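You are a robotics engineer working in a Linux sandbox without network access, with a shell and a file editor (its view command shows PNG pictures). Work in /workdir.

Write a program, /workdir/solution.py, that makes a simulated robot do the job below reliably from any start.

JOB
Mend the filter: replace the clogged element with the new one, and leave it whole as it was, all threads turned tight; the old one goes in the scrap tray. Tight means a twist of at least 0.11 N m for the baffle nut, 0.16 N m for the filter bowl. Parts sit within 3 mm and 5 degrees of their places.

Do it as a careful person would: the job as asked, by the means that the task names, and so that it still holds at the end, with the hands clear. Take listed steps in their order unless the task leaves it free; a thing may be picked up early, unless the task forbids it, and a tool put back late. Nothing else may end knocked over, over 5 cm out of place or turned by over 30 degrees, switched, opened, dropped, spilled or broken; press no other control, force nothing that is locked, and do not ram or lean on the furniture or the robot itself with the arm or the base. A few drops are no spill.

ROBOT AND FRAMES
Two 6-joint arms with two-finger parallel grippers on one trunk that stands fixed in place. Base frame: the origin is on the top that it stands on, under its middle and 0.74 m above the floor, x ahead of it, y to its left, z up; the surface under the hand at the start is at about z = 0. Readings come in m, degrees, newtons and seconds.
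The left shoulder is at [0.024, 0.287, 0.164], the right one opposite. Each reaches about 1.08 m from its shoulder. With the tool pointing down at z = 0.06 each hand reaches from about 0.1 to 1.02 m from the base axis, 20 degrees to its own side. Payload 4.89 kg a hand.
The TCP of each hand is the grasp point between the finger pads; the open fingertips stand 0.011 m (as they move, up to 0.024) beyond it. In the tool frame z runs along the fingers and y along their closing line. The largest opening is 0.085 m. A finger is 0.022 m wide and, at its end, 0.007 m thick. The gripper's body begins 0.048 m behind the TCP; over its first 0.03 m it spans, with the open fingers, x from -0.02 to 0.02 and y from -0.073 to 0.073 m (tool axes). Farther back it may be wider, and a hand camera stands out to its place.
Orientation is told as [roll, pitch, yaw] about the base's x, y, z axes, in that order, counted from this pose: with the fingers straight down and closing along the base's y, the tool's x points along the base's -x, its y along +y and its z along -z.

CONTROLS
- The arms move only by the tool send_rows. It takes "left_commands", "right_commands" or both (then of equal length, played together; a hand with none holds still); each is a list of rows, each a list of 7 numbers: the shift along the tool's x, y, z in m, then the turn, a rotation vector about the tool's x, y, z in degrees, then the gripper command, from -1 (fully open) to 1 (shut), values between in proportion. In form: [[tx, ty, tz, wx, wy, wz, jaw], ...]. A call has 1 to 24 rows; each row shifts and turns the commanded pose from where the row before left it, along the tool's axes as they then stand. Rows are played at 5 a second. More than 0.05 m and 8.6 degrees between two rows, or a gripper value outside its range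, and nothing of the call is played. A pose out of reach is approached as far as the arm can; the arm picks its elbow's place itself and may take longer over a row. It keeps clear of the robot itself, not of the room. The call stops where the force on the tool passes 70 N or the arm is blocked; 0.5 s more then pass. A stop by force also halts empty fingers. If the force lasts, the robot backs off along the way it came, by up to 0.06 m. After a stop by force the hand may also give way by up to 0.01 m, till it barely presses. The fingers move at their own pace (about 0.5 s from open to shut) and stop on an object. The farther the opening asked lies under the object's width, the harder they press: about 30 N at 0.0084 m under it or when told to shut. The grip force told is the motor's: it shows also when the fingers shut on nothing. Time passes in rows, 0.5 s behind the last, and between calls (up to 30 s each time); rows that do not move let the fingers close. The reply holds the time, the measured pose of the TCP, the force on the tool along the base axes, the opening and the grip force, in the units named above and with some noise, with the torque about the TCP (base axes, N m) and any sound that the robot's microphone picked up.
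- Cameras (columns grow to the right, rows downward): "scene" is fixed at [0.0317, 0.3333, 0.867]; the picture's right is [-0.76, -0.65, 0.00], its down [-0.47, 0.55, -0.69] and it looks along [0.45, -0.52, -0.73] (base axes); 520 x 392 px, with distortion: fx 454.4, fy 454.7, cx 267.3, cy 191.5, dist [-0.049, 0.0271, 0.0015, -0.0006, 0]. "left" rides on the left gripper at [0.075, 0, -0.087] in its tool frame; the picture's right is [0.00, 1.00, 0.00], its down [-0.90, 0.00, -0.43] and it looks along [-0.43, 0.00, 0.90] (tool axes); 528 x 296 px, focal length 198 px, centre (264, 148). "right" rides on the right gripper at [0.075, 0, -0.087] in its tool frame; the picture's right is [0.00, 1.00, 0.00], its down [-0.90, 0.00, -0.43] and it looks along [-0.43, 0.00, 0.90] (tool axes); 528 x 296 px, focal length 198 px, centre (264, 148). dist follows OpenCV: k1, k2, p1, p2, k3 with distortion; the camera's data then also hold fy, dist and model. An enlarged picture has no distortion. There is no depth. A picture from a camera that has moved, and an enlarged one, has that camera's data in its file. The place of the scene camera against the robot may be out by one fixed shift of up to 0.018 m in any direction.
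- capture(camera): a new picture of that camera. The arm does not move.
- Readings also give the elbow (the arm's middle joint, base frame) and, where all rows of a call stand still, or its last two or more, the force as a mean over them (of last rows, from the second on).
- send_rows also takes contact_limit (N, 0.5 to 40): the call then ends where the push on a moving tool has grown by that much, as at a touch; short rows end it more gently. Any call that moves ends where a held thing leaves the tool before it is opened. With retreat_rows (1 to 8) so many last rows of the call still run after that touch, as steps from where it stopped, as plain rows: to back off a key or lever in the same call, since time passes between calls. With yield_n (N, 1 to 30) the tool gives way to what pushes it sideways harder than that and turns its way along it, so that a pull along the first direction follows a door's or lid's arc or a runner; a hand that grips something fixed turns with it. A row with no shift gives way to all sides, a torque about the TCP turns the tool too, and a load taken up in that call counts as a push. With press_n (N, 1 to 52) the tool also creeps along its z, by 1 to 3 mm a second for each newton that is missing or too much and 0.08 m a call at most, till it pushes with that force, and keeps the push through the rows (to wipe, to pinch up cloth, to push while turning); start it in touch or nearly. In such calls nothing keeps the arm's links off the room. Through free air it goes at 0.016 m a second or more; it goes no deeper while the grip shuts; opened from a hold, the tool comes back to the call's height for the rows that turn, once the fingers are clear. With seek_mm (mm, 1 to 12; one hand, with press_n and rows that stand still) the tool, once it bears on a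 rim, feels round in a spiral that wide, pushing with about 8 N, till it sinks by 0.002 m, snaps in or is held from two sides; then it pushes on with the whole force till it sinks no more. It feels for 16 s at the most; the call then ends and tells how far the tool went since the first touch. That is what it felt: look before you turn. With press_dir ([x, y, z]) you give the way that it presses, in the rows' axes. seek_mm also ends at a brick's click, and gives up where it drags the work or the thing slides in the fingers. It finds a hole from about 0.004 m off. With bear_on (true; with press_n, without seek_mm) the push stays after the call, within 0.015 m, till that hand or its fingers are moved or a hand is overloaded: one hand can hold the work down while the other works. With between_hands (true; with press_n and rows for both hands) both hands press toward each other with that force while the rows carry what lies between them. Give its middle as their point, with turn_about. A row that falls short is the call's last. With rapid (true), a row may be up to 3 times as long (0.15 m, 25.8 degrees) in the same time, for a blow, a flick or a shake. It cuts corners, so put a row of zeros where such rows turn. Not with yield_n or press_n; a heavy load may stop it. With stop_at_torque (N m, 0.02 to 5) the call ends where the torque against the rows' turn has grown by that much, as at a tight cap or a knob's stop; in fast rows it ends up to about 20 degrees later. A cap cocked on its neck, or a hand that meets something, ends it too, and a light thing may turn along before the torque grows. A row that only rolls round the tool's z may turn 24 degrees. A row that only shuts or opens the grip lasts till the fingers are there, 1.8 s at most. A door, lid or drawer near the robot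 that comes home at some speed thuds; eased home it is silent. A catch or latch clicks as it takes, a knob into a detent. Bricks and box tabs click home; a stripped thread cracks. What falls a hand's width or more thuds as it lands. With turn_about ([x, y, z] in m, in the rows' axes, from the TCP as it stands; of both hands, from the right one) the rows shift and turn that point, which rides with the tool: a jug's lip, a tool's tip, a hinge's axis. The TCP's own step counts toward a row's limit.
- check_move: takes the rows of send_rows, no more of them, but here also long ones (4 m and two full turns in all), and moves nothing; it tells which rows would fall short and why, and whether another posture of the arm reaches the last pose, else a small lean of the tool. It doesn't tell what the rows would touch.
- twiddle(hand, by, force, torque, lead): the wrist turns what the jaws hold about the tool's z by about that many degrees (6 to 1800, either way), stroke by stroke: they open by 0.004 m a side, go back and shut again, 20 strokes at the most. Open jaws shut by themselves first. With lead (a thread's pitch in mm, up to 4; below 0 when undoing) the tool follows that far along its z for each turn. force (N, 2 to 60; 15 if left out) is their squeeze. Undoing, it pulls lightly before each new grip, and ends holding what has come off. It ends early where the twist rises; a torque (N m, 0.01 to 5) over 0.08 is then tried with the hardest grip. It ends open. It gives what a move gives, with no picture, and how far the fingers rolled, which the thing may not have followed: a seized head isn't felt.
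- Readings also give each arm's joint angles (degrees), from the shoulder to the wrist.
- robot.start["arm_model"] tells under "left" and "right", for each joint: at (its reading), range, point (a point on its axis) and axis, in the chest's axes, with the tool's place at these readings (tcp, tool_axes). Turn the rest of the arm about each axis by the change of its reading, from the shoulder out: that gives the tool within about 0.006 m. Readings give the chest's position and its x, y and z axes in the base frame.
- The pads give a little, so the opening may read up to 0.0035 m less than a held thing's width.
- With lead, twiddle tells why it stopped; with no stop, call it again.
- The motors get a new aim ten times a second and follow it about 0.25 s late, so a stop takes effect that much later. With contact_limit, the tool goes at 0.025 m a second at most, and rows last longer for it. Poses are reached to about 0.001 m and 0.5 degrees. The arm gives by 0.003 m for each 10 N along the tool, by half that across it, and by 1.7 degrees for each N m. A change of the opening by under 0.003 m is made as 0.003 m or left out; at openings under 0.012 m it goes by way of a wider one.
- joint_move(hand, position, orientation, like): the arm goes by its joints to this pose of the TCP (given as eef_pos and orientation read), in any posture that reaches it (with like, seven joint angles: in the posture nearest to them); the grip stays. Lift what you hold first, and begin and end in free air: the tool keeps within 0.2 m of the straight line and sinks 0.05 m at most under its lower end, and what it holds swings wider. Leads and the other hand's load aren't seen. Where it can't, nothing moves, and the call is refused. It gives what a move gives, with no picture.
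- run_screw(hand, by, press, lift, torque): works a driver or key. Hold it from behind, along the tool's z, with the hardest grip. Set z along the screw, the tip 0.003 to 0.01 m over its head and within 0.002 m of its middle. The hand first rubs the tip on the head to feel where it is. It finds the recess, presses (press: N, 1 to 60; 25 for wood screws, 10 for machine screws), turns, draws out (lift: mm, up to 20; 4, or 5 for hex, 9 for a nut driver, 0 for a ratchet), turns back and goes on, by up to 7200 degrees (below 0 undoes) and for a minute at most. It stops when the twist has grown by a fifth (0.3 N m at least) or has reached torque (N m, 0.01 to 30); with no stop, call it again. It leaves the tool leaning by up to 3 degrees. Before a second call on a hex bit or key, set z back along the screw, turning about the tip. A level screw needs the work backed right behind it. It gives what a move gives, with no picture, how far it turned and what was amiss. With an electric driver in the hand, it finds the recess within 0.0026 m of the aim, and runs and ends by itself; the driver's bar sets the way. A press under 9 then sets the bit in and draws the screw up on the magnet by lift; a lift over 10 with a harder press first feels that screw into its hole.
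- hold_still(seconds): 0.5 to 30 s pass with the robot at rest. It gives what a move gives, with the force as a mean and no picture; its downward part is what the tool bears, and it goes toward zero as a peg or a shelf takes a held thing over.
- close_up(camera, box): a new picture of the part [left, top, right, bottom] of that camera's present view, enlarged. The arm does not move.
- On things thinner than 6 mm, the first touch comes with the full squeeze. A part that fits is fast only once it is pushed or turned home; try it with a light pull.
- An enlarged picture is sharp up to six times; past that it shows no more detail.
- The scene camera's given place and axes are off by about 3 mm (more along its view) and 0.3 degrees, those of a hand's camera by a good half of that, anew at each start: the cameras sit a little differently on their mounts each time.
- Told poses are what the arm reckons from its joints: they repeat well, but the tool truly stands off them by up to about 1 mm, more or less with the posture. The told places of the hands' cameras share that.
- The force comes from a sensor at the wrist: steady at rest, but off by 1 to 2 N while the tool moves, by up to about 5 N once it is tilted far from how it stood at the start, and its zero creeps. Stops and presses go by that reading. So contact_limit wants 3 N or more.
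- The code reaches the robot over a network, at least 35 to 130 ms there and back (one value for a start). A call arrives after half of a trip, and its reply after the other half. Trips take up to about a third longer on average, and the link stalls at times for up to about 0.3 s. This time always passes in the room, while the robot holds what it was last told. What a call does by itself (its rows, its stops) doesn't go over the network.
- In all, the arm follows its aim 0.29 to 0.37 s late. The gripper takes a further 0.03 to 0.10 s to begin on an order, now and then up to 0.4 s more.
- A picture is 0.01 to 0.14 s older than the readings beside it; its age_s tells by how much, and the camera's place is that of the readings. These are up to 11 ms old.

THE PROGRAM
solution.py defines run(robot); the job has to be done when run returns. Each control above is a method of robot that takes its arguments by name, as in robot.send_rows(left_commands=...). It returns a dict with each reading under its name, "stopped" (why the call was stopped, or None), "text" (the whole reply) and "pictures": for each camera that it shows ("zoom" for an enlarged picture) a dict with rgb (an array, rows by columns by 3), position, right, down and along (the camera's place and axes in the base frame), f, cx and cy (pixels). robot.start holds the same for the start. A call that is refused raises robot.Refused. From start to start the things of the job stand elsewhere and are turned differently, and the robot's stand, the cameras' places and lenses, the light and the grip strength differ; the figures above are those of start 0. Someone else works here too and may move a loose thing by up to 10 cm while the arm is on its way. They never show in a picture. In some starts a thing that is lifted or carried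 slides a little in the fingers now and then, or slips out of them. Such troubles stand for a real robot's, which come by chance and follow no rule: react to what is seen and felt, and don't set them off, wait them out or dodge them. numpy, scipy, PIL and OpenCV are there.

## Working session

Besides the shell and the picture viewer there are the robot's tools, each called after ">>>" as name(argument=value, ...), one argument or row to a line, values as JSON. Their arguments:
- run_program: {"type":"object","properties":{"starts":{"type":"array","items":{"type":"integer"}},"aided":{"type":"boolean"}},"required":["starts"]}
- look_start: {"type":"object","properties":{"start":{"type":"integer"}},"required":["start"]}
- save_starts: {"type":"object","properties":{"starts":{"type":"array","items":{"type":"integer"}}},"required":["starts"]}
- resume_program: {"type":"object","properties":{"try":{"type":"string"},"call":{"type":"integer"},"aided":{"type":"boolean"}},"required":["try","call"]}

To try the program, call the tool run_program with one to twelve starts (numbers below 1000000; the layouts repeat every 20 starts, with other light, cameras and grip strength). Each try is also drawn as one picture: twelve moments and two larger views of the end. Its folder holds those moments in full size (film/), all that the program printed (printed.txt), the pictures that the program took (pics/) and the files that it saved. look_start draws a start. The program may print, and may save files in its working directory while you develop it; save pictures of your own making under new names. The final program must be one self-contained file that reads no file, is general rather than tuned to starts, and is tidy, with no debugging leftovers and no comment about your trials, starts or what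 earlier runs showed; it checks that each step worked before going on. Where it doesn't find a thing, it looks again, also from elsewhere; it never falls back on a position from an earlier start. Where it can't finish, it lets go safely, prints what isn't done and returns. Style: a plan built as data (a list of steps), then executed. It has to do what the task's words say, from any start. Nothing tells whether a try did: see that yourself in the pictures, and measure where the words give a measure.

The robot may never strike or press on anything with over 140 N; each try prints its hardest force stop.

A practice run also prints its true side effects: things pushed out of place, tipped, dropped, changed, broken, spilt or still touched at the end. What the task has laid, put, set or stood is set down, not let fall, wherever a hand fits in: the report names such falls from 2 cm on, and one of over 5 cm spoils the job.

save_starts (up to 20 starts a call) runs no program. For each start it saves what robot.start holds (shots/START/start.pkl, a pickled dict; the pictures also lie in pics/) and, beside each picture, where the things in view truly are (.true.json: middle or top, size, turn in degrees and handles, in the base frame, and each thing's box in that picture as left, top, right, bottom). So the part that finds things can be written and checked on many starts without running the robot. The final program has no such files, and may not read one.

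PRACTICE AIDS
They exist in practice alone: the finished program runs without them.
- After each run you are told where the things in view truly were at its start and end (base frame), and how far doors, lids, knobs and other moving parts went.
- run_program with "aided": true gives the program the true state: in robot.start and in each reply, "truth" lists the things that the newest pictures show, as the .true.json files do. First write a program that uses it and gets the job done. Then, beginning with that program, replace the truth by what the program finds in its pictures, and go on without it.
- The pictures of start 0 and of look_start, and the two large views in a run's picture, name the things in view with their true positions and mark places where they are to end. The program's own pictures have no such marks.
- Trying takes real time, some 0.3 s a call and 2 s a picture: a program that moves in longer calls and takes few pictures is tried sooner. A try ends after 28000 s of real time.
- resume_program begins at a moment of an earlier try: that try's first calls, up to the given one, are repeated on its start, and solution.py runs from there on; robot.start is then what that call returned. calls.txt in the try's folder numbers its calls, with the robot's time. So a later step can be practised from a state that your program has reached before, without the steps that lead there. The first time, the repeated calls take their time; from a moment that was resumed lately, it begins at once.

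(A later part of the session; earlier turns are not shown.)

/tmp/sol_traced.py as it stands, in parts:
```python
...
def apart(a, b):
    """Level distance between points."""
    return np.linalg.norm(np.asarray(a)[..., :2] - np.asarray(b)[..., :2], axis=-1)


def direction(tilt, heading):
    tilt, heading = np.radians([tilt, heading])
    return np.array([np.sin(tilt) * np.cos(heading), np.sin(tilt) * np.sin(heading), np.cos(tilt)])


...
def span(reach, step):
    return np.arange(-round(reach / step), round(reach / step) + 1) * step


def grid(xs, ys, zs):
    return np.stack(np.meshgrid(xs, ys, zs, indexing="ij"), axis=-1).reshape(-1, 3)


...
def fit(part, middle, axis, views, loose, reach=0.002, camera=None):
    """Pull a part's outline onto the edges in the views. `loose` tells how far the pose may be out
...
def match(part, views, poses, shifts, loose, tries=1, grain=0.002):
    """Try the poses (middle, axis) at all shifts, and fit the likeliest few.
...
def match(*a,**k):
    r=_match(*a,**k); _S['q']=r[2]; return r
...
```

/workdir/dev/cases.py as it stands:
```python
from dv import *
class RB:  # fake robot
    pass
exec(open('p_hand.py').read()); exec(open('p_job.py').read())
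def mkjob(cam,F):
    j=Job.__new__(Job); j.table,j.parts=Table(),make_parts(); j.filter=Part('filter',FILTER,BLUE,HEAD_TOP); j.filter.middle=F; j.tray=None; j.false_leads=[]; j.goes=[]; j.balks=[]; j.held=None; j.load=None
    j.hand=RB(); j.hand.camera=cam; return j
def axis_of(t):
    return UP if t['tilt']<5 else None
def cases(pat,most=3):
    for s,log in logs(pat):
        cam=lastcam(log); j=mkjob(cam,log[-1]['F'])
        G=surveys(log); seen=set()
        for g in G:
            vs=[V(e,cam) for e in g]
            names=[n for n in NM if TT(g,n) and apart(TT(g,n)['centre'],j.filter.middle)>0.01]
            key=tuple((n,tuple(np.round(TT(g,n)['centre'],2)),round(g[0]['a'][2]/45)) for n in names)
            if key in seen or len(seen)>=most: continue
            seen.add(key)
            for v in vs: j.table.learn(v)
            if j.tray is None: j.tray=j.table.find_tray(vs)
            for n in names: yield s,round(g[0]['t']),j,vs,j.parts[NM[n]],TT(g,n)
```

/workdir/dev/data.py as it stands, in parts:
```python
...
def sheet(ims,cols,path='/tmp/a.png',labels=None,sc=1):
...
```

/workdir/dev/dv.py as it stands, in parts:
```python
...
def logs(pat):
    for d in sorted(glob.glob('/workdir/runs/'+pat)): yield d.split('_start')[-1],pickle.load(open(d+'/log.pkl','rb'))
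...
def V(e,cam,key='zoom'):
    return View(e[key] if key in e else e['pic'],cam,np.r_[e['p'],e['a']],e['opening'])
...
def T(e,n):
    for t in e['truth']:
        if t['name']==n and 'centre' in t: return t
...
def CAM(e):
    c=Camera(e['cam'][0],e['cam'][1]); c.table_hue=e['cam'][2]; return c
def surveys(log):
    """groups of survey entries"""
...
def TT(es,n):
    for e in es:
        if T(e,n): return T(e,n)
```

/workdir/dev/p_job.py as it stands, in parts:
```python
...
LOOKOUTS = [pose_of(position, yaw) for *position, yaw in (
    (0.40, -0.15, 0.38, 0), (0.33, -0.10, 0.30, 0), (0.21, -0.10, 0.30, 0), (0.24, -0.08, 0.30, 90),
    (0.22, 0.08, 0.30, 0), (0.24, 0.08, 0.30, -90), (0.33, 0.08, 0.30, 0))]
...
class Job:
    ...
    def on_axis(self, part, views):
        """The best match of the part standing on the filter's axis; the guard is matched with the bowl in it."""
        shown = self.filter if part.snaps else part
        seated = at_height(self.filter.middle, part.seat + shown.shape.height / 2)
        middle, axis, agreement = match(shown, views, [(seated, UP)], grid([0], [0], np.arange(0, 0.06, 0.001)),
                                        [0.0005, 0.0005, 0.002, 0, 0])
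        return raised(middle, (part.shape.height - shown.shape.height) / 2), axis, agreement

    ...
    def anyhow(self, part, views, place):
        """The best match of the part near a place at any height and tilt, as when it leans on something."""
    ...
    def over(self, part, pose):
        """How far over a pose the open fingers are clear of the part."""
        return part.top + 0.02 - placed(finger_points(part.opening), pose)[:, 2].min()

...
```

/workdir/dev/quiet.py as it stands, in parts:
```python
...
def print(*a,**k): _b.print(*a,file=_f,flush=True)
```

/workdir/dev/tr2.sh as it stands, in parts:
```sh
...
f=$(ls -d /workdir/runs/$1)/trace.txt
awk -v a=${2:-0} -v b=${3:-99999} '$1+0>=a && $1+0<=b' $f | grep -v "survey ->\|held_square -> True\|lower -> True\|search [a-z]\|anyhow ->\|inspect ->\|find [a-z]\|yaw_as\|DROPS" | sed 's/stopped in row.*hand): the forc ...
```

```bash
cd /workdir/dev; awk '$1+0>=290 && $1+0<=615' ../runs/035_start130/trace.txt | grep -v noreach | sed 's/stopped in row.*hand): the force on the tool changed by as much as was asked; the/touch/' | cut -c1-170
```

```text
 301.9     twiddle -394.0 -394.0 it has come off its thread and is still held [0.2972, -0.0501, 0.1032] [-0.2, -0.5, 44.1] 0.0487
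 303.1   park
 304.2    measure_load -> True [ 0.1 -0.  10.9] [ 0. -0. -1.] err [-1.  -0.1  0.3] tilt 1/0 q 0.65
 309.7    STOP send_rows stopped in row 9 (right hand): the held thing left the tool; the commanded pose is now the [0.1851, -0.0844, 0.1034] [-2.6, -0.6, 15.9]
 309.7    approach RAISES Astray 
 309.7    park RAISES Astray 
 309.7   find bowl
 346.4    survey -> <7> tray [0.1355 0.0649] [0.134, 0.066, 0.015]
 346.4    search bowl <7>
 369.2     inspect -> ([ 0.1849 -0.0849  0.0442] [-0.  0.  1.] 0.797) err [-0.1  0.1 -0.8] tilt 0/0
 369.2    search ->  [ 0.1849 -0.0849  0.0442] err [-0.1  0.1 -0.8] tilt 0/0 q 0.18
 369.2  carry_out take_off set_aside nut
 369.2   pick_up nut
 374.1    approach -> ([ 0.298  -0.0501  0.1095  0.      0.      0.    ] 0.048) 
 380.0    close_on -> True 
 380.0    unscrew nut
 381.2   park
 382.3    measure_load -> True [ 0.2  0.  15.8] [ 0. -0. -1.] err [ 0.1 -0.   0.4] tilt 0/0 q 0.44
 384.0    STOP send_rows stopped in row 2 (right hand): the held thing left the tool; the commanded pose is now the [0.2985, -0.0508, 0.1272] [-0.1, 0.0, 0.1]
 384.0    approach RAISES Astray 
 384.0    park RAISES Astray 
 384.0   find nut
 419.0    survey -> <7> tray [0.1355 0.0649] [0.134, 0.066, 0.015]
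 419.0    search nut <7>
 437.5     anyhow -> ([ 0.2985 -0.0501  0.0757] [-0.0037 -0.008  -1.    ] 0.539) err [  0.5  -0.1 -12.3] tilt 179/0
 437.5     inspect -> ([ 0.2985 -0.0501  0.0757] [-0.0037 -0.008  -1.    ] 0.459) err [  0.5  -0.1 -12.3] tilt 179/0
 437.5    search ->  [ 0.2985 -0.0501  0.0757] err [  0.5  -0.1 -12.3] tilt 179/0 q 0.54
 437.5   pick_up nut
 448.2    approach -> ([  0.2906  -0.0455   0.0974   0.     -45.     -30.    ] 0.048) 
 450.3    confirm ->  [ 0.2998 -0.0511  0.0757] err [  1.8  -1.1 -12.3] tilt 179/0 q 0.39
 455.6    confirm ->  [ 0.2997 -0.0513  0.0757] err [  1.7  -1.3 -12.3] tilt 179/0 q 0.36
 464.5    close_on -> True 
 465.9    STOP send_rows touch  [0.2919, -0.0466, 0.0974] [-3.3, -1.0, 3.3]
 468.3    pick_up RAISES Astray 
 468.3   find nut
 504.4    survey -> <7> tray [0.1355 0.0649] [0.134, 0.066, 0.015]
 504.4    search nut <7>
 522.6     anyhow -> ([ 0.2984 -0.05    0.076 ] [-0.0031 -0.006  -1.    ] 0.621) err [  0.4   0.  -12. ] tilt 180/0
 522.6     inspect -> ([ 0.2984 -0.05    0.076 ] [-0.0031 -0.006  -1.    ] 0.541) err [  0.4   0.  -12. ] tilt 180/0
 522.6    search ->  [ 0.2984 -0.05    0.076 ] err [  0.4   0.  -12. ] tilt 180/0 q 0.62
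 522.6   pick_up nut
 535.4    approach -> ([  0.2984  -0.0408   0.0976   0.     -45.     -90.    ] 0.048) 
 537.5    confirm RAISES Astray 
 537.5    close_on RAISES Astray 
 537.5    pick_up RAISES Astray 
 537.5   find nut
 575.9    survey -> <7> tray [0.1355 0.0649] [0.134, 0.066, 0.015]
 575.9    search nut <7>
 592.9     anyhow -> ([ 0.2984 -0.05    0.0757] [ 0.0054 -0.0077 -1.    ] 0.614) err [  0.4  -0.  -12.3] tilt 179/0
 592.9     inspect -> ([ 0.2984 -0.05    0.0757] [ 0.0054 -0.0077 -1.    ] 0.534) err [  0.4  -0.  -12.3] tilt 179/0
 592.9    search ->  [ 0.2984 -0.05    0.0757] err [  0.4  -0.  -12.3] tilt 179/0 q 0.61
 592.9   pick_up nut
 592.9    nudge nut
 601.7     approach -> ([ 0.2665 -0.05    0.0981  0.      0.      0.    ] 0.000) 
 608.2     STOP send_rows touch  [0.2699, -0.0503, 0.0983] [-1.0, 0.1, 0.7]
 610.0    pick_up RAISES Astray 
 610.0   find nut
```

```bash
cd /workdir/dev; awk '$1+0>=750 && $1+0<=930' ../runs/035_start136/trace.txt | grep -v noreach | cut -c1-170;  awk '$1+0>=825 && $1+0<=980' ../runs/035_start137/trace.txt | grep -v noreach | cut -c1-200
```

```text
 750.5    measure_load -> True [-0.   0.1 20.8] [-0.  0. -1.] err [-0.1 -0.2 -0.3] tilt 1/0 q 0.66
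 752.0    INJECT ('nut', 'take_off') [0.2438, 0.0431, 0.0861] 0.0
 752.0    approach RAISES Astray 
 752.0    park RAISES Astray 
 752.0   find nut
 796.1    survey -> <7> tray [0.2    0.0875] [0.198, 0.086, 0.015]
 796.1    search nut <7>
 815.3     anyhow -> ([ 0.2703 -0.0361  0.0098] [0.0118 0.0075 0.9999] 0.347) err [ 0.3  0.9 -2.2] tilt 1/17
 815.3     inspect -> ([ 0.2694 -0.0384  0.0148] [-0.  0.  1.] 0.339) err [-0.6 -1.4  2.8] tilt 0/17
 829.8     anyhow -> ([ 0.2818 -0.0845  0.0827] [-0.0615 -0.6957 -0.7157] 0.037) err [ 11.8 -47.5  70.7] tilt 136/17
 829.8     inspect -> ([ 0.2961 -0.0764  0.0123] [-0.7299  0.5804 -0.3612] 0.038) err [ 26.1 -39.4   0.3] tilt 111/17
 843.6     anyhow -> ([ 0.2812 -0.3226  0.018 ] [0.3695 0.928  0.0478] 0.360) err [  11.2 -285.6    6. ] tilt 87/17 (old)
 843.6     inspect -> ([ 0.2814 -0.3225  0.019 ] [ 0.4675  0.7978 -0.3808] 0.355) err [  11.4 -285.5    7. ] tilt 112/17 (old)
 843.6    search ->  None  q 0.36
 881.6    survey -> <7> tray [0.2    0.0825] [0.198, 0.086, 0.015]
 881.6    search nut <7>
 900.9     anyhow -> ([ 0.2695 -0.0391  0.014 ] [0.0158 0.015  0.9998] 0.321) err [-0.5 -2.1  2. ] tilt 1/17
 900.9     inspect -> ([ 0.2693 -0.0384  0.0136] [-0.  0.  1.] 0.366) err [-0.7 -1.4  1.6] tilt 0/17
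 914.6     anyhow -> ([ 0.2497 -0.2903  0.0243] [0.5614 0.3663 0.742 ] 0.206) err [ -20.3 -253.3   12.3] tilt 42/17 (old)
 914.6     inspect -> ([ 0.2537 -0.3144  0.0184] [ 0.0216  0.9275 -0.3731] 0.299) err [ -16.3 -277.4    6.4] tilt 112/17 (old)
 927.9     anyhow -> ([ 0.2822 -0.084   0.0913] [-0.0482 -0.9539 -0.2964] 0.036) err [ 12.2 -47.   79.3] tilt 107/17
 927.9     inspect -> ([ 0.2958 -0.0765  0.0128] [-0.7227  0.5886 -0.3624] 0.041) err [ 25.8 -39.5   0.8] tilt 111/17
 927.9    search ->  None  q 0.04
 927.9    shift guard
 927.9     carry_out take_off shifted guard
 927.9      pick_up guard
 830.7     inspect -> ([ 0.3159 -0.0203  0.0071] [ 0.  0. -1.] 0.661) err [-0.1  0.7 -0.9] tilt 180/180
 830.7    search ->  [ 0.3159 -0.0203  0.0071] err [-0.1  0.7 -0.9] tilt 180/180 q 0.66
 830.7   pick_up nut
 840.0    approach -> ([  0.3135  -0.0114   0.0288   0.      45.     105.    ] 0.048) 
 842.0    confirm ->  [ 0.3163 -0.0205  0.0071] err [ 0.3  0.5 -0.9] tilt 180/180 q 0.94
 846.0    confirm ->  [ 0.3162 -0.0208  0.0071] err [ 0.2  0.2 -0.9] tilt 180/180 q 0.90
 852.0    STOP send_rows stopped in row 8 (right hand): the force on the tool changed by as much as was asked; the  [0.3134, -0.0118, 0.043] [1.1, 0.4, 1.4]
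 852.0    close_on -> False 
 854.1    pick_up RAISES Astray 
 854.1   find nut
 891.6    survey -> <7> tray [ 0.1075 -0.17  ] [0.103, -0.17, 0.015]
 891.6    search nut <7>
 910.9     inspect -> ([ 0.3161 -0.0205  0.0072] [ 0.  0. -1.] 0.767) err [ 0.1  0.5 -0.8] tilt 180/180
 910.9    search ->  [ 0.3161 -0.0205  0.0072] err [ 0.1  0.5 -0.8] tilt 180/180 q 0.77
 910.9   pick_up nut
 922.0    approach -> ([  0.3096  -0.0205   0.0305   0.      30.     180.    ] 0.048) 
 924.0    confirm ->  [ 0.3165 -0.0204  0.0072] err [ 0.5  0.6 -0.8] tilt 180/180 q 0.97
 925.2    confirm ->  [ 0.3164 -0.0204  0.0072] err [ 0.4  0.6 -0.8] tilt 180/180 q 0.97
 933.7    close_on -> True 
 936.5   measure_load -> True [-6.5 -0.  24. ] [-0.5  -0.    0.87] err [-0.3 -0.3  0.1] tilt 180/180 q 0.92
 936.5   held_square -> False 
 936.5   park
 937.7    measure_load -> True [-6.5 -0.  24. ] [-0.5  -0.    0.87] err [-0.3 -0.3  0.1] tilt 180/180 q 0.90
 949.4    approach -> ([  0.3377   0.1751   0.0285   0.     -38.099   30.    ] 0.048) 
 952.4    STOP send_rows stopped in row 12 (right hand): the force on the tool changed by as much as was asked; the [0.3382, 0.1759, 0.0284] [1.1, 1.1, 0.7]
 956.2    confirm ->  [0.3557 0.1851 0.0135] err [-0.3  0.1 -0.5] tilt 112/111 q 0.96
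 956.2    lower -> True 
 956.2   pick_up nut
 962.3    approach -> ([ 0.3636  0.1898  0.0291  0.     45.     30.1604] 0.048) 
 964.3    confirm ->  [0.3553 0.185  0.0135] err [-0.7 -0.  -0.5] tilt 112/111 q 0.55
 968.3    confirm ->  [0.3555 0.1849 0.0135] err [-0.5 -0.1 -0.5] tilt 112/111 q 0.58
 974.7    STOP send_rows stopped in row 11 (right hand): the arm was blocked (forearm on something outside); the co [0.373, 0.1927, 0.0778] [-1.6, -0.9, 1.3]
 974.7    close_on -> False 
 976.8    pick_up RAISES Astray 
 976.8   find nut
```

```bash
cd /workdir/dev; cat > x.py <<'E'
from cases import *
ims=[]
for s,log in logs('035_start130'):
    for e in log:
        if 370<e['t']<384: print(e['t'],e['tag'],e['p'],e['opening'],T(e,'baffle nut')); ims.append(e['zoom']['rgb'])
    es=[e for e in log if e['tag']=='inspect' and 419<e['t']<438]; e=es[-1]; j=mkjob(CAM(e),e['F']); vs=[V(x,CAM(e)) for x in es]; p=j.parts['nut']
    print(e['args'],j.on_axis(p,vs),TT(es,'baffle nut'))
    r=j.on_axis(p,vs); a=j.anyhow(p,vs,e['args'][0])
    ims+=[over(v,[(p,r[0],r[1])],1) for v in vs[:2]]+[over(v,[(p,a[0],a[1])],1) for v in vs[:1]]
for s,log in logs('035_start136'):
    es=[e for e in log if e['tag']=='inspect' and 796<e['t']<816]; e=es[-1]; j=mkjob(CAM(e),e['F']); vs=[V(x,CAM(e)) for x in es]; p=j.parts['nut']
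    print(TT(es,'baffle nut')); a=j.anyhow(p,vs,e['args'][0]); print(a)
    ims+=[over(v,[(p,a[0],a[1])],1) for v in vs]
sheet(ims,3)
E
python x.py; grep -n " 3[78][0-9]\.[0-9] s" ../runs/035_start130/calls.txt
```

```text
382.3 measure_load [ 0.2983 -0.05    0.1042] 0.034 {'name': 'baffle nut', 'centre': [0.298, -0.05, 0.088], 'size': [0.034, 0.034, 0.015], 'yaw': -90.0, 'tilt': 0, 'foot_top_z': [0.081, 0.096]}
(array([ 0.298 , -0.0501,  0.0805]), 0.0475) (array([ 0.2983, -0.0501,  0.0883]), array([-0., -0.,  1.]), 0.45593347329435685) {'name': 'baffle nut', 'centre': [0.298, -0.05, 0.088], 'size': [0.034, 0.034, 0.015], 'yaw': -90.0, 'tilt': 0, 'foot_top_z': [0.081, 0.096]}
{'name': 'baffle nut', 'centre': [0.27, -0.037, 0.012], 'size': [0.034, 0.034, 0.015], 'yaw': -103.0, 'tilt': 17, 'foot_top_z': [-0.001, 0.025]}
(array([ 0.2703, -0.0361,  0.0098]), array([0.0118, 0.0075, 0.9999]), 0.346985843877729)
191:191 370.9 s check_move
192:192 372.9 s send_rows
193:193 374.1 s send_rows
194:194 375.3 s send_rows
195:195 378.1 s send_rows
196:196 380.0 s send_rows
197:197 381.2 s send_rows
198:198 382.3 s hold_still
199:199 382.4 s close_up
200:200 382.9 s check_move
201:201 384.0 s send_rows
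202:202 385.2 s send_rows
203:203 385.4 s check_move
204:204 386.8 s send_rows
205:205 389.6 s send_rows
```

View /tmp/a.png

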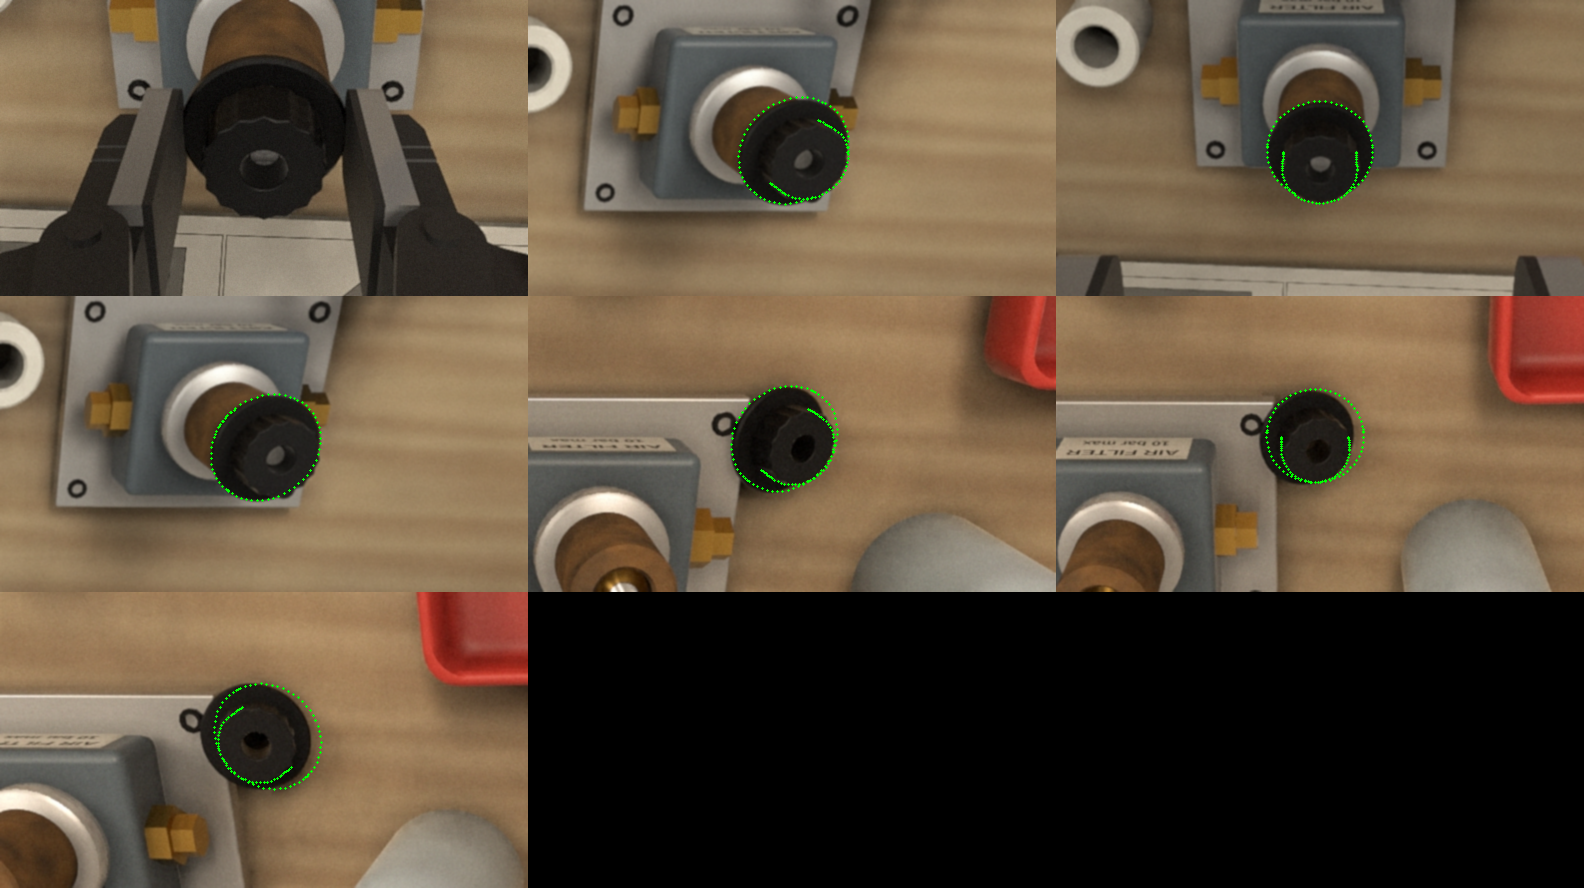

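```bash
cd /workdir/dev; cat > x.py <<'E'
from cases import *
for pat in ('035_*','031_*','034_*'):
  for s,log in logs(pat):
    out=[]
    for g in surveys(log):
        e=g[-1]; d=min((e['p']-L[:3] for L in LOOKOUTS),key=np.linalg.norm)*1000
        if np.linalg.norm(d)>2.5: out.append((round(e['t']),d.round(0)))
    if out: print(pat,s,out[:6])
for s,log in logs('035_start136'):
  es=[e for e in log if e['tag']=='inspect' and apart(e['args'][0],[0.27,-0.037])<0.02]
  for k in range(0,min(len(es),9),3):
    g=es[k:k+3]; e=g[-1]; j=mkjob(CAM(e),e['F']); vs=[V(x,CAM(e)) for x in g]; p=j.parts['nut']; print(e['args'])
    R=[fit(p,np.array([0.27,-0.037,0.012]),direction(17,h),vs,[0.002]*3+[0.05]*2,0.002) for h in range(0,360,30)]
    print(max(R,key=lambda r:r[2]))
    place=e['args'][0]
    poses = [(place, direction(tilt, heading)) for tilt in range(0, 181, 15) for heading in np.linspace(0, 360, int(1 + 20 * np.sin(np.radians(tilt))), endpoint=False)]
    shifts = grid(span(0.016, 0.004), span(0.016, 0.004), span(0.02, 0.005))
    for tries,loose,grain in ((6,0.15,0.004),(20,0.15,0.004),(6,0.3,0.004),(12,0.3,0.004),(6,0.15,0.003)):
        t0=time.time(); print('  ',tries,loose,grain,match(p,vs,poses,shifts,[0.004]*3+[loose]*2,tries,grain),round(time.time()-t0,1))
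E
python x.py
```

```text
035_* 103 [(1002, array([ 2., -1.,  1.])), (1087, array([ 4., -1.,  1.])), (1167, array([ 4., -0.,  0.])), (1628, array([ 3., -1.,  0.])), (1703, array([ 3., -1.,  0.])), (1784, array([ 4., -2., -0.]))]
035_* 130 [(346, array([ 0.,  0., -6.])), (504, array([-2.,  1., -1.]))]
035_* 136 [(138, array([ 0.,  2., -4.]))]
(array([ 0.27  , -0.035 ,  0.0105]), 0.0475)
(array([ 0.2698, -0.0371,  0.0119]), array([0.0006, 0.3048, 0.9524]), 0.6125826032893393)
   6 0.15 0.004 (array([ 0.27  , -0.035 ,  0.0105]), array([0., 0., 1.]), 0.0) 3.8
   20 0.15 0.004 (array([ 0.2698, -0.038 ,  0.0137]), array([0.033 , 0.1092, 0.9935]), 0.38697451891404) 4.4
   6 0.3 0.004 (array([ 0.27  , -0.035 ,  0.0105]), array([0., 0., 1.]), 0.0) 3.7
   12 0.3 0.004 (array([ 0.27  , -0.035 ,  0.0105]), array([0., 0., 1.]), 0.0) 4.2
   6 0.15 0.003 (array([ 0.27  , -0.035 ,  0.0105]), array([0., 0., 1.]), 0.0) 3.9
(array([ 0.27  , -0.04  ,  0.0105]), 0.0475)
(array([ 0.2697, -0.0373,  0.0117]), array([0.0164, 0.2959, 0.9551]), 0.5945123829993249)
   6 0.15 0.004 (array([ 0.27  , -0.04  ,  0.0105]), array([0., 0., 1.]), 0.0) 3.9
   20 0.15 0.004 (array([ 0.2696, -0.0388,  0.0139]), array([0.0442, 0.0153, 0.9989]), 0.3281585223989582) 4.4
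   6 0.3 0.004 (array([ 0.27  , -0.04  ,  0.0105]), array([0., 0., 1.]), 0.0) 3.9
   12 0.3 0.004 (array([ 0.27  , -0.04  ,  0.0105]), array([0., 0., 1.]), 0.0) 4.2
   6 0.15 0.003 (array([ 0.27  , -0.04  ,  0.0105]), array([0., 0., 1.]), 0.0) 4.0
(array([ 0.27  , -0.04  ,  0.0105]), 0.0475)
(array([ 0.2697, -0.0375,  0.0116]), array([0.0116, 0.2955, 0.9553]), 0.5751396047222523)
   6 0.15 0.004 (array([ 0.27  , -0.04  ,  0.0105]), array([0., 0., 1.]), 0.0) 3.6
   20 0.15 0.004 (array([ 0.2707, -0.0412,  0.0099]), array([ 0.1586, -0.3911,  0.9066]), 0.3104247683112623) 4.4
   6 0.3 0.004 (array([ 0.27  , -0.04  ,  0.0105]), array([0., 0., 1.]), 0.0) 3.5
   12 0.3 0.004 (array([ 0.27  , -0.04  ,  0.0105]), array([0., 0., 1.]), 0.0) 4.0
   6 0.15 0.003 (array([ 0.27  , -0.04  ,  0.0105]), array([0., 0., 1.]), 0.0) 3.9
```

```bash
cd /workdir/dev; wc -l p_*.py; cat mk.sh; cat p_geom.py p_parts.py
```

```text
  157 p_geom.py
  128 p_hand.py
  667 p_job.py
   79 p_parts.py
   93 p_table.py
  187 p_view.py
 1311 total
#!/bin/bash
cd /workdir/dev; cat p_geom.py p_parts.py p_view.py p_table.py p_hand.py p_job.py "$@" > ../solution.py; python -m py_compile ../solution.py && wc -l ../solution.py
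"""Replace the element of the air filter with the right hand and its camera."""
from dataclasses import dataclass, field
from itertools import product

import cv2
import numpy as np
from scipy import ndimage
from scipy.spatial.transform import Rotation

UP = np.array([0.0, 0.0, 1.0])
FINGERS_DOWN = np.diag([-1.0, 1.0, -1.0])
WIDEST = 0.085
SLACK = 0.014       # how much wider than a part the fingers open to pass it


class Trouble(Exception):
    """A step cannot be finished."""


class OutOfReach(Trouble):
    """The hand cannot get to a place."""


class Astray(Exception):
    """A part is not where it was thought to be."""


# ---------------------------------------------------------------- geometry

def unit(v):
    return v / np.maximum(np.linalg.norm(v, axis=-1, keepdims=True), 1e-12)


def turned(vector):
    return Rotation.from_rotvec(vector).as_matrix()


def pose_of(position, yaw=0.0, lean=0.0):
    """A pose of the hand: x, y, z, roll, lean about the closing line, and yaw, which is never wrapped."""
    return np.array([*position, 0.0, lean, yaw])


def axes_of(pose):
    return Rotation.from_euler("xyz", pose[..., 3:], degrees=True).as_matrix() @ FINGERS_DOWN


def placed(points, poses):
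    """Points of the tool frame in the base frame, for one pose or several."""
    return points @ np.swapaxes(axes_of(poses), -1, -2) + poses[..., None, :3]


def spaced(poses, step, turn):
    """The same way, in steps of at most this length and this turn."""
    way = [poses[0]]
    for a, b in zip(poses, poses[1:]):
        count = int(max(np.linalg.norm((b - a)[:3]) / step, np.linalg.norm((b - a)[3:]) / turn) + 0.999)
        way += [a + (b - a) * (k + 1) / count for k in range(count)]
    return np.array(way)


def at_height(place, z):
    """The same point or pose at another height."""
    return np.array([place[0], place[1], z, *place[3:]])


def raised(place, by):
    return at_height(place, place[2] + by)


def apart(a, b):
    """Level distance between points."""
    return np.linalg.norm(np.asarray(a)[..., :2] - np.asarray(b)[..., :2], axis=-1)


def direction(tilt, heading):
    tilt, heading = np.radians([tilt, heading])
    return np.array([np.sin(tilt) * np.cos(heading), np.sin(tilt) * np.sin(heading), np.cos(tilt)])


def tilt_of(axis):
    return np.degrees(np.arccos(np.clip(axis[2], -1, 1)))


def frame_about(axis):
    side = unit(np.cross(UP if abs(axis[2]) < 0.9 else [0.0, 1.0, 0.0], axis))
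    return np.stack([side, np.cross(axis, side), axis], axis=1)


def span(reach, step):
    return np.arange(-round(reach / step), round(reach / step) + 1) * step


def grid(xs, ys, zs):
    return np.stack(np.meshgrid(xs, ys, zs, indexing="ij"), axis=-1).reshape(-1, 3)


class Shape:
    """A body of revolution about its middle. The section is a list of corners
    (radius in mm, height in mm, shows as a line), outward along the bottom first."""

    CELLS = 4000

    def __init__(self, section):
        section = np.array(section, float)
        corners = section[:, :2] / 1000
        self.radius, self.height = corners.max(axis=0)
        self.solid = np.zeros((int(self.height * self.CELLS) + 4, int(self.radius * self.CELLS) + 4), np.uint8)
        cv2.fillPoly(self.solid, [np.round(corners * self.CELLS + [0, 1]).astype(np.int32)], 1)
        self.solid = cv2.erode(self.solid, np.ones((3, 3), np.uint8))
        self.corners = corners - [0, self.height / 2]
        rings = []
        for a, b, sharp in zip(self.corners, np.roll(self.corners, -1, axis=0), np.roll(section[:, 2], -1)):
            if a[0] > 0 or b[0] > 0:
                normal = unit(np.array([b[1] - a[1], a[0] - b[0]]))
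                shares = np.linspace(0, 1, int(np.linalg.norm(b - a) / 0.002) + 2)
                rings += [[*(a + t * (b - a)), *normal, sharp * (t == 1)] for t in shares]
        self.rings = np.array(rings)

    def depth_below(self, axis):
        """How far the lowest point lies under the middle."""
        return np.max(self.corners[:, 0] * np.hypot(axis[0], axis[1]) - self.corners[:, 1] * axis[2])

    def surface(self, middle, axis):
        """Points all over it."""
        angles = np.linspace(0, 2 * np.pi, 32, endpoint=False)
        r, z = self.rings[::2, :2, None].transpose(1, 0, 2)
        points = np.stack([r * np.cos(angles), r * np.sin(angles), z + 0 * angles], axis=-1)
        return points.reshape(-1, 3) @ frame_about(axis).T + middle

    def hidden(self, points, eye):
        path = points[:, None] + unit(eye - points)[:, None] * np.arange(0.001, 0.08, 0.001)[:, None]
        rows = np.round((path[..., 2] + self.height / 2) * self.CELLS + 1).astype(int)
        columns = np.round(np.hypot(path[..., 0], path[..., 1]) * self.CELLS).astype(int)
        last_row, last_column = np.array(self.solid.shape) - 1
        return self.solid[rows.clip(0, last_row), columns.clip(0, last_column)].any(axis=1)

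    def outline(self, middle, axis, eye):
        """Points on the edges seen from the eye, each with the normal of the plane through edge and eye."""
        frame = frame_about(axis)
        eye = (eye - middle) @ frame
        r, z, out, up, sharp = self.rings.T
        angles = np.linspace(0, 2 * np.pi, 60, endpoint=False)
        spokes = np.stack([np.cos(angles), np.sin(angles), 0 * angles], axis=1)
        facing = out[:, None] * (spokes @ eye - r[:, None]) + (up * (eye[2] - z))[:, None] > 0
        following = np.roll(facing, -1, axis=0)
        i, j = np.nonzero((r[:, None] > 0) & ((facing != following) | (facing & (sharp[:, None] > 0))))
        points = spokes[j] * r[i, None] + UP * z[i, None]
        normals = unit(np.cross(np.cross(UP, spokes[j]), eye - points))
        grazing = (r - up * (eye[2] - z) / np.maximum(out, 1e-6)) / max(np.hypot(eye[0], eye[1]), 1e-6)
        k = np.nonzero((np.abs(grazing) < 1) & (out > 0.1))[0]
        for side in (-1, 1):
            angles = np.arctan2(eye[1], eye[0]) + side * np.arccos(grazing[k])
            spokes = np.stack([np.cos(angles), np.sin(angles), 0 * angles], axis=1)
            points = np.vstack([points, spokes * r[k, None] + UP * z[k, None]])
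            normals = np.vstack([normals, spokes * out[k, None] + UP * up[k, None]])
        seen = ~self.hidden(points, eye)
        return points[seen] @ frame.T + middle, normals[seen] @ frame.T


# ---------------------------------------------------------------- the parts

@dataclass(eq=False)
class Part:
    """What a part is like (metres, degrees, N m), and where it was last seen."""

    name: str
    shape: Shape
    colour: tuple               # ranges of redness, blueness and lightness against the bare table
    seat: float                 # height of its underside when it sits in the filter
    hold: float = 0.0           # height over its underside at which the pads take it
    rests: tuple = (0, 90)      # tilts at which it stays put on the table
    reversible: bool = False
    snaps: bool = False
    pitch: float = 0.0
    turns: int = 0
    torque: float = 0.0
    tight: bool = False         # turned or pushed home by the hand
    set_down: bool = False      # lowered onto the table or the tray by the hand
    middle: np.ndarray = None
    axis: np.ndarray = field(default_factory=UP.copy)

    @property
    def dark(self):
        return self.colour[2][1] < -0.5

    @property
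    def bottom(self):
        return self.middle[2] - self.shape.depth_below(self.axis)

    @property
    def top(self):
        return self.middle[2] + self.shape.depth_below(-self.axis)

    @property
    def upright(self):
        return tilt_of(self.axis) < 4

    @property
    def opening(self):
        """How far the fingers open to pass it."""
        return 2 * self.shape.radius + SLACK

    def settle(self, middle, axis):
        self.middle, self.axis = middle, -axis if self.reversible and axis[2] < 0 else axis


BLUE = ((-0.80, -0.08), (0.33, 1.00), (-1.8, 0.4))
GREY = ((-0.26, -0.14), (0.16, 0.30), (-0.5, 0.9))
BLACK = ((-0.19, -0.01), (0.05, 0.29), (-3.0, -0.75))
BROWN = ((0.05, 0.42), (-0.32, -0.04), (-1.5, 0.1))
WHITE = ((-0.15, -0.06), (0.08, 0.20), (-0.5, 1.0))
RED = ((0.45, 1.60), (-0.20, 0.40), (-2.0, 0.3))
BARE = ((-0.05, 0.05), (-0.05, 0.06), (-0.9, 0.6))

DOME = [(24.55, 62, 0), (22.1, 72, 0), (13.6, 78.5, 0), (4.5, 80, 1), (4.4, 87.2, 0), (3.2, 89, 0), (0, 89, 0)]
GUARD_WALL = [(27.8, 0, 0), (28.5, 0.7, 0), (28.5, 57, 0), (27.6, 58, 0), (25.7, 58, 0), (25.4, 57.3, 0)]
FILTER = Shape([(0, 0, 0), *GUARD_WALL, (24.55, 56, 0), *DOME])
GUARD = Shape([(25.4, 0.7, 0), (25.7, 0, 0), *GUARD_WALL])
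BOWL = Shape([(0, 0, 0), (24.55, 0, 1), *DOME])
NUT = Shape([(0, 0, 0), (16.7, 0, 0), (16.9, 0.3, 0), (16.9, 2.2, 0), (16.5, 3, 0), (11.7, 3, 0), (11.5, 15, 0),
             (0, 15, 0)])
ELEMENT = Shape([(8.05, 1.3, 0), (8.9, 0, 1), (14.2, 0, 0), (15.03, 0.8, 0), (15.03, 34.8, 0), (14.1, 36, 0),
                 (8.9, 36, 1), (8.05, 34.7, 0)])
HEAD_TOP, HEAD_REACH, STUD_TOP = 0.036, 0.065, 0.091
TRAY_FLOOR, TRAY_RIM = 0.004, 0.03


def make_parts():
    parts = [
        Part("guard", GUARD, BLUE, 0.036, hold=0.035, snaps=True),
        Part("bowl", BOWL, GREY, 0.036, hold=0.041, pitch=0.002, turns=3, torque=0.3),
        Part("nut", NUT, BLACK, 0.081, hold=0.0155, rests=(0, 112, 180), pitch=0.00125, turns=6, torque=0.2),
        Part("old element", ELEMENT, BROWN, 0.045, hold=0.027, reversible=True),
        Part("new element", ELEMENT, WHITE, 0.045, hold=0.027, reversible=True),
    ]
    return {part.name: part for part in parts}
```

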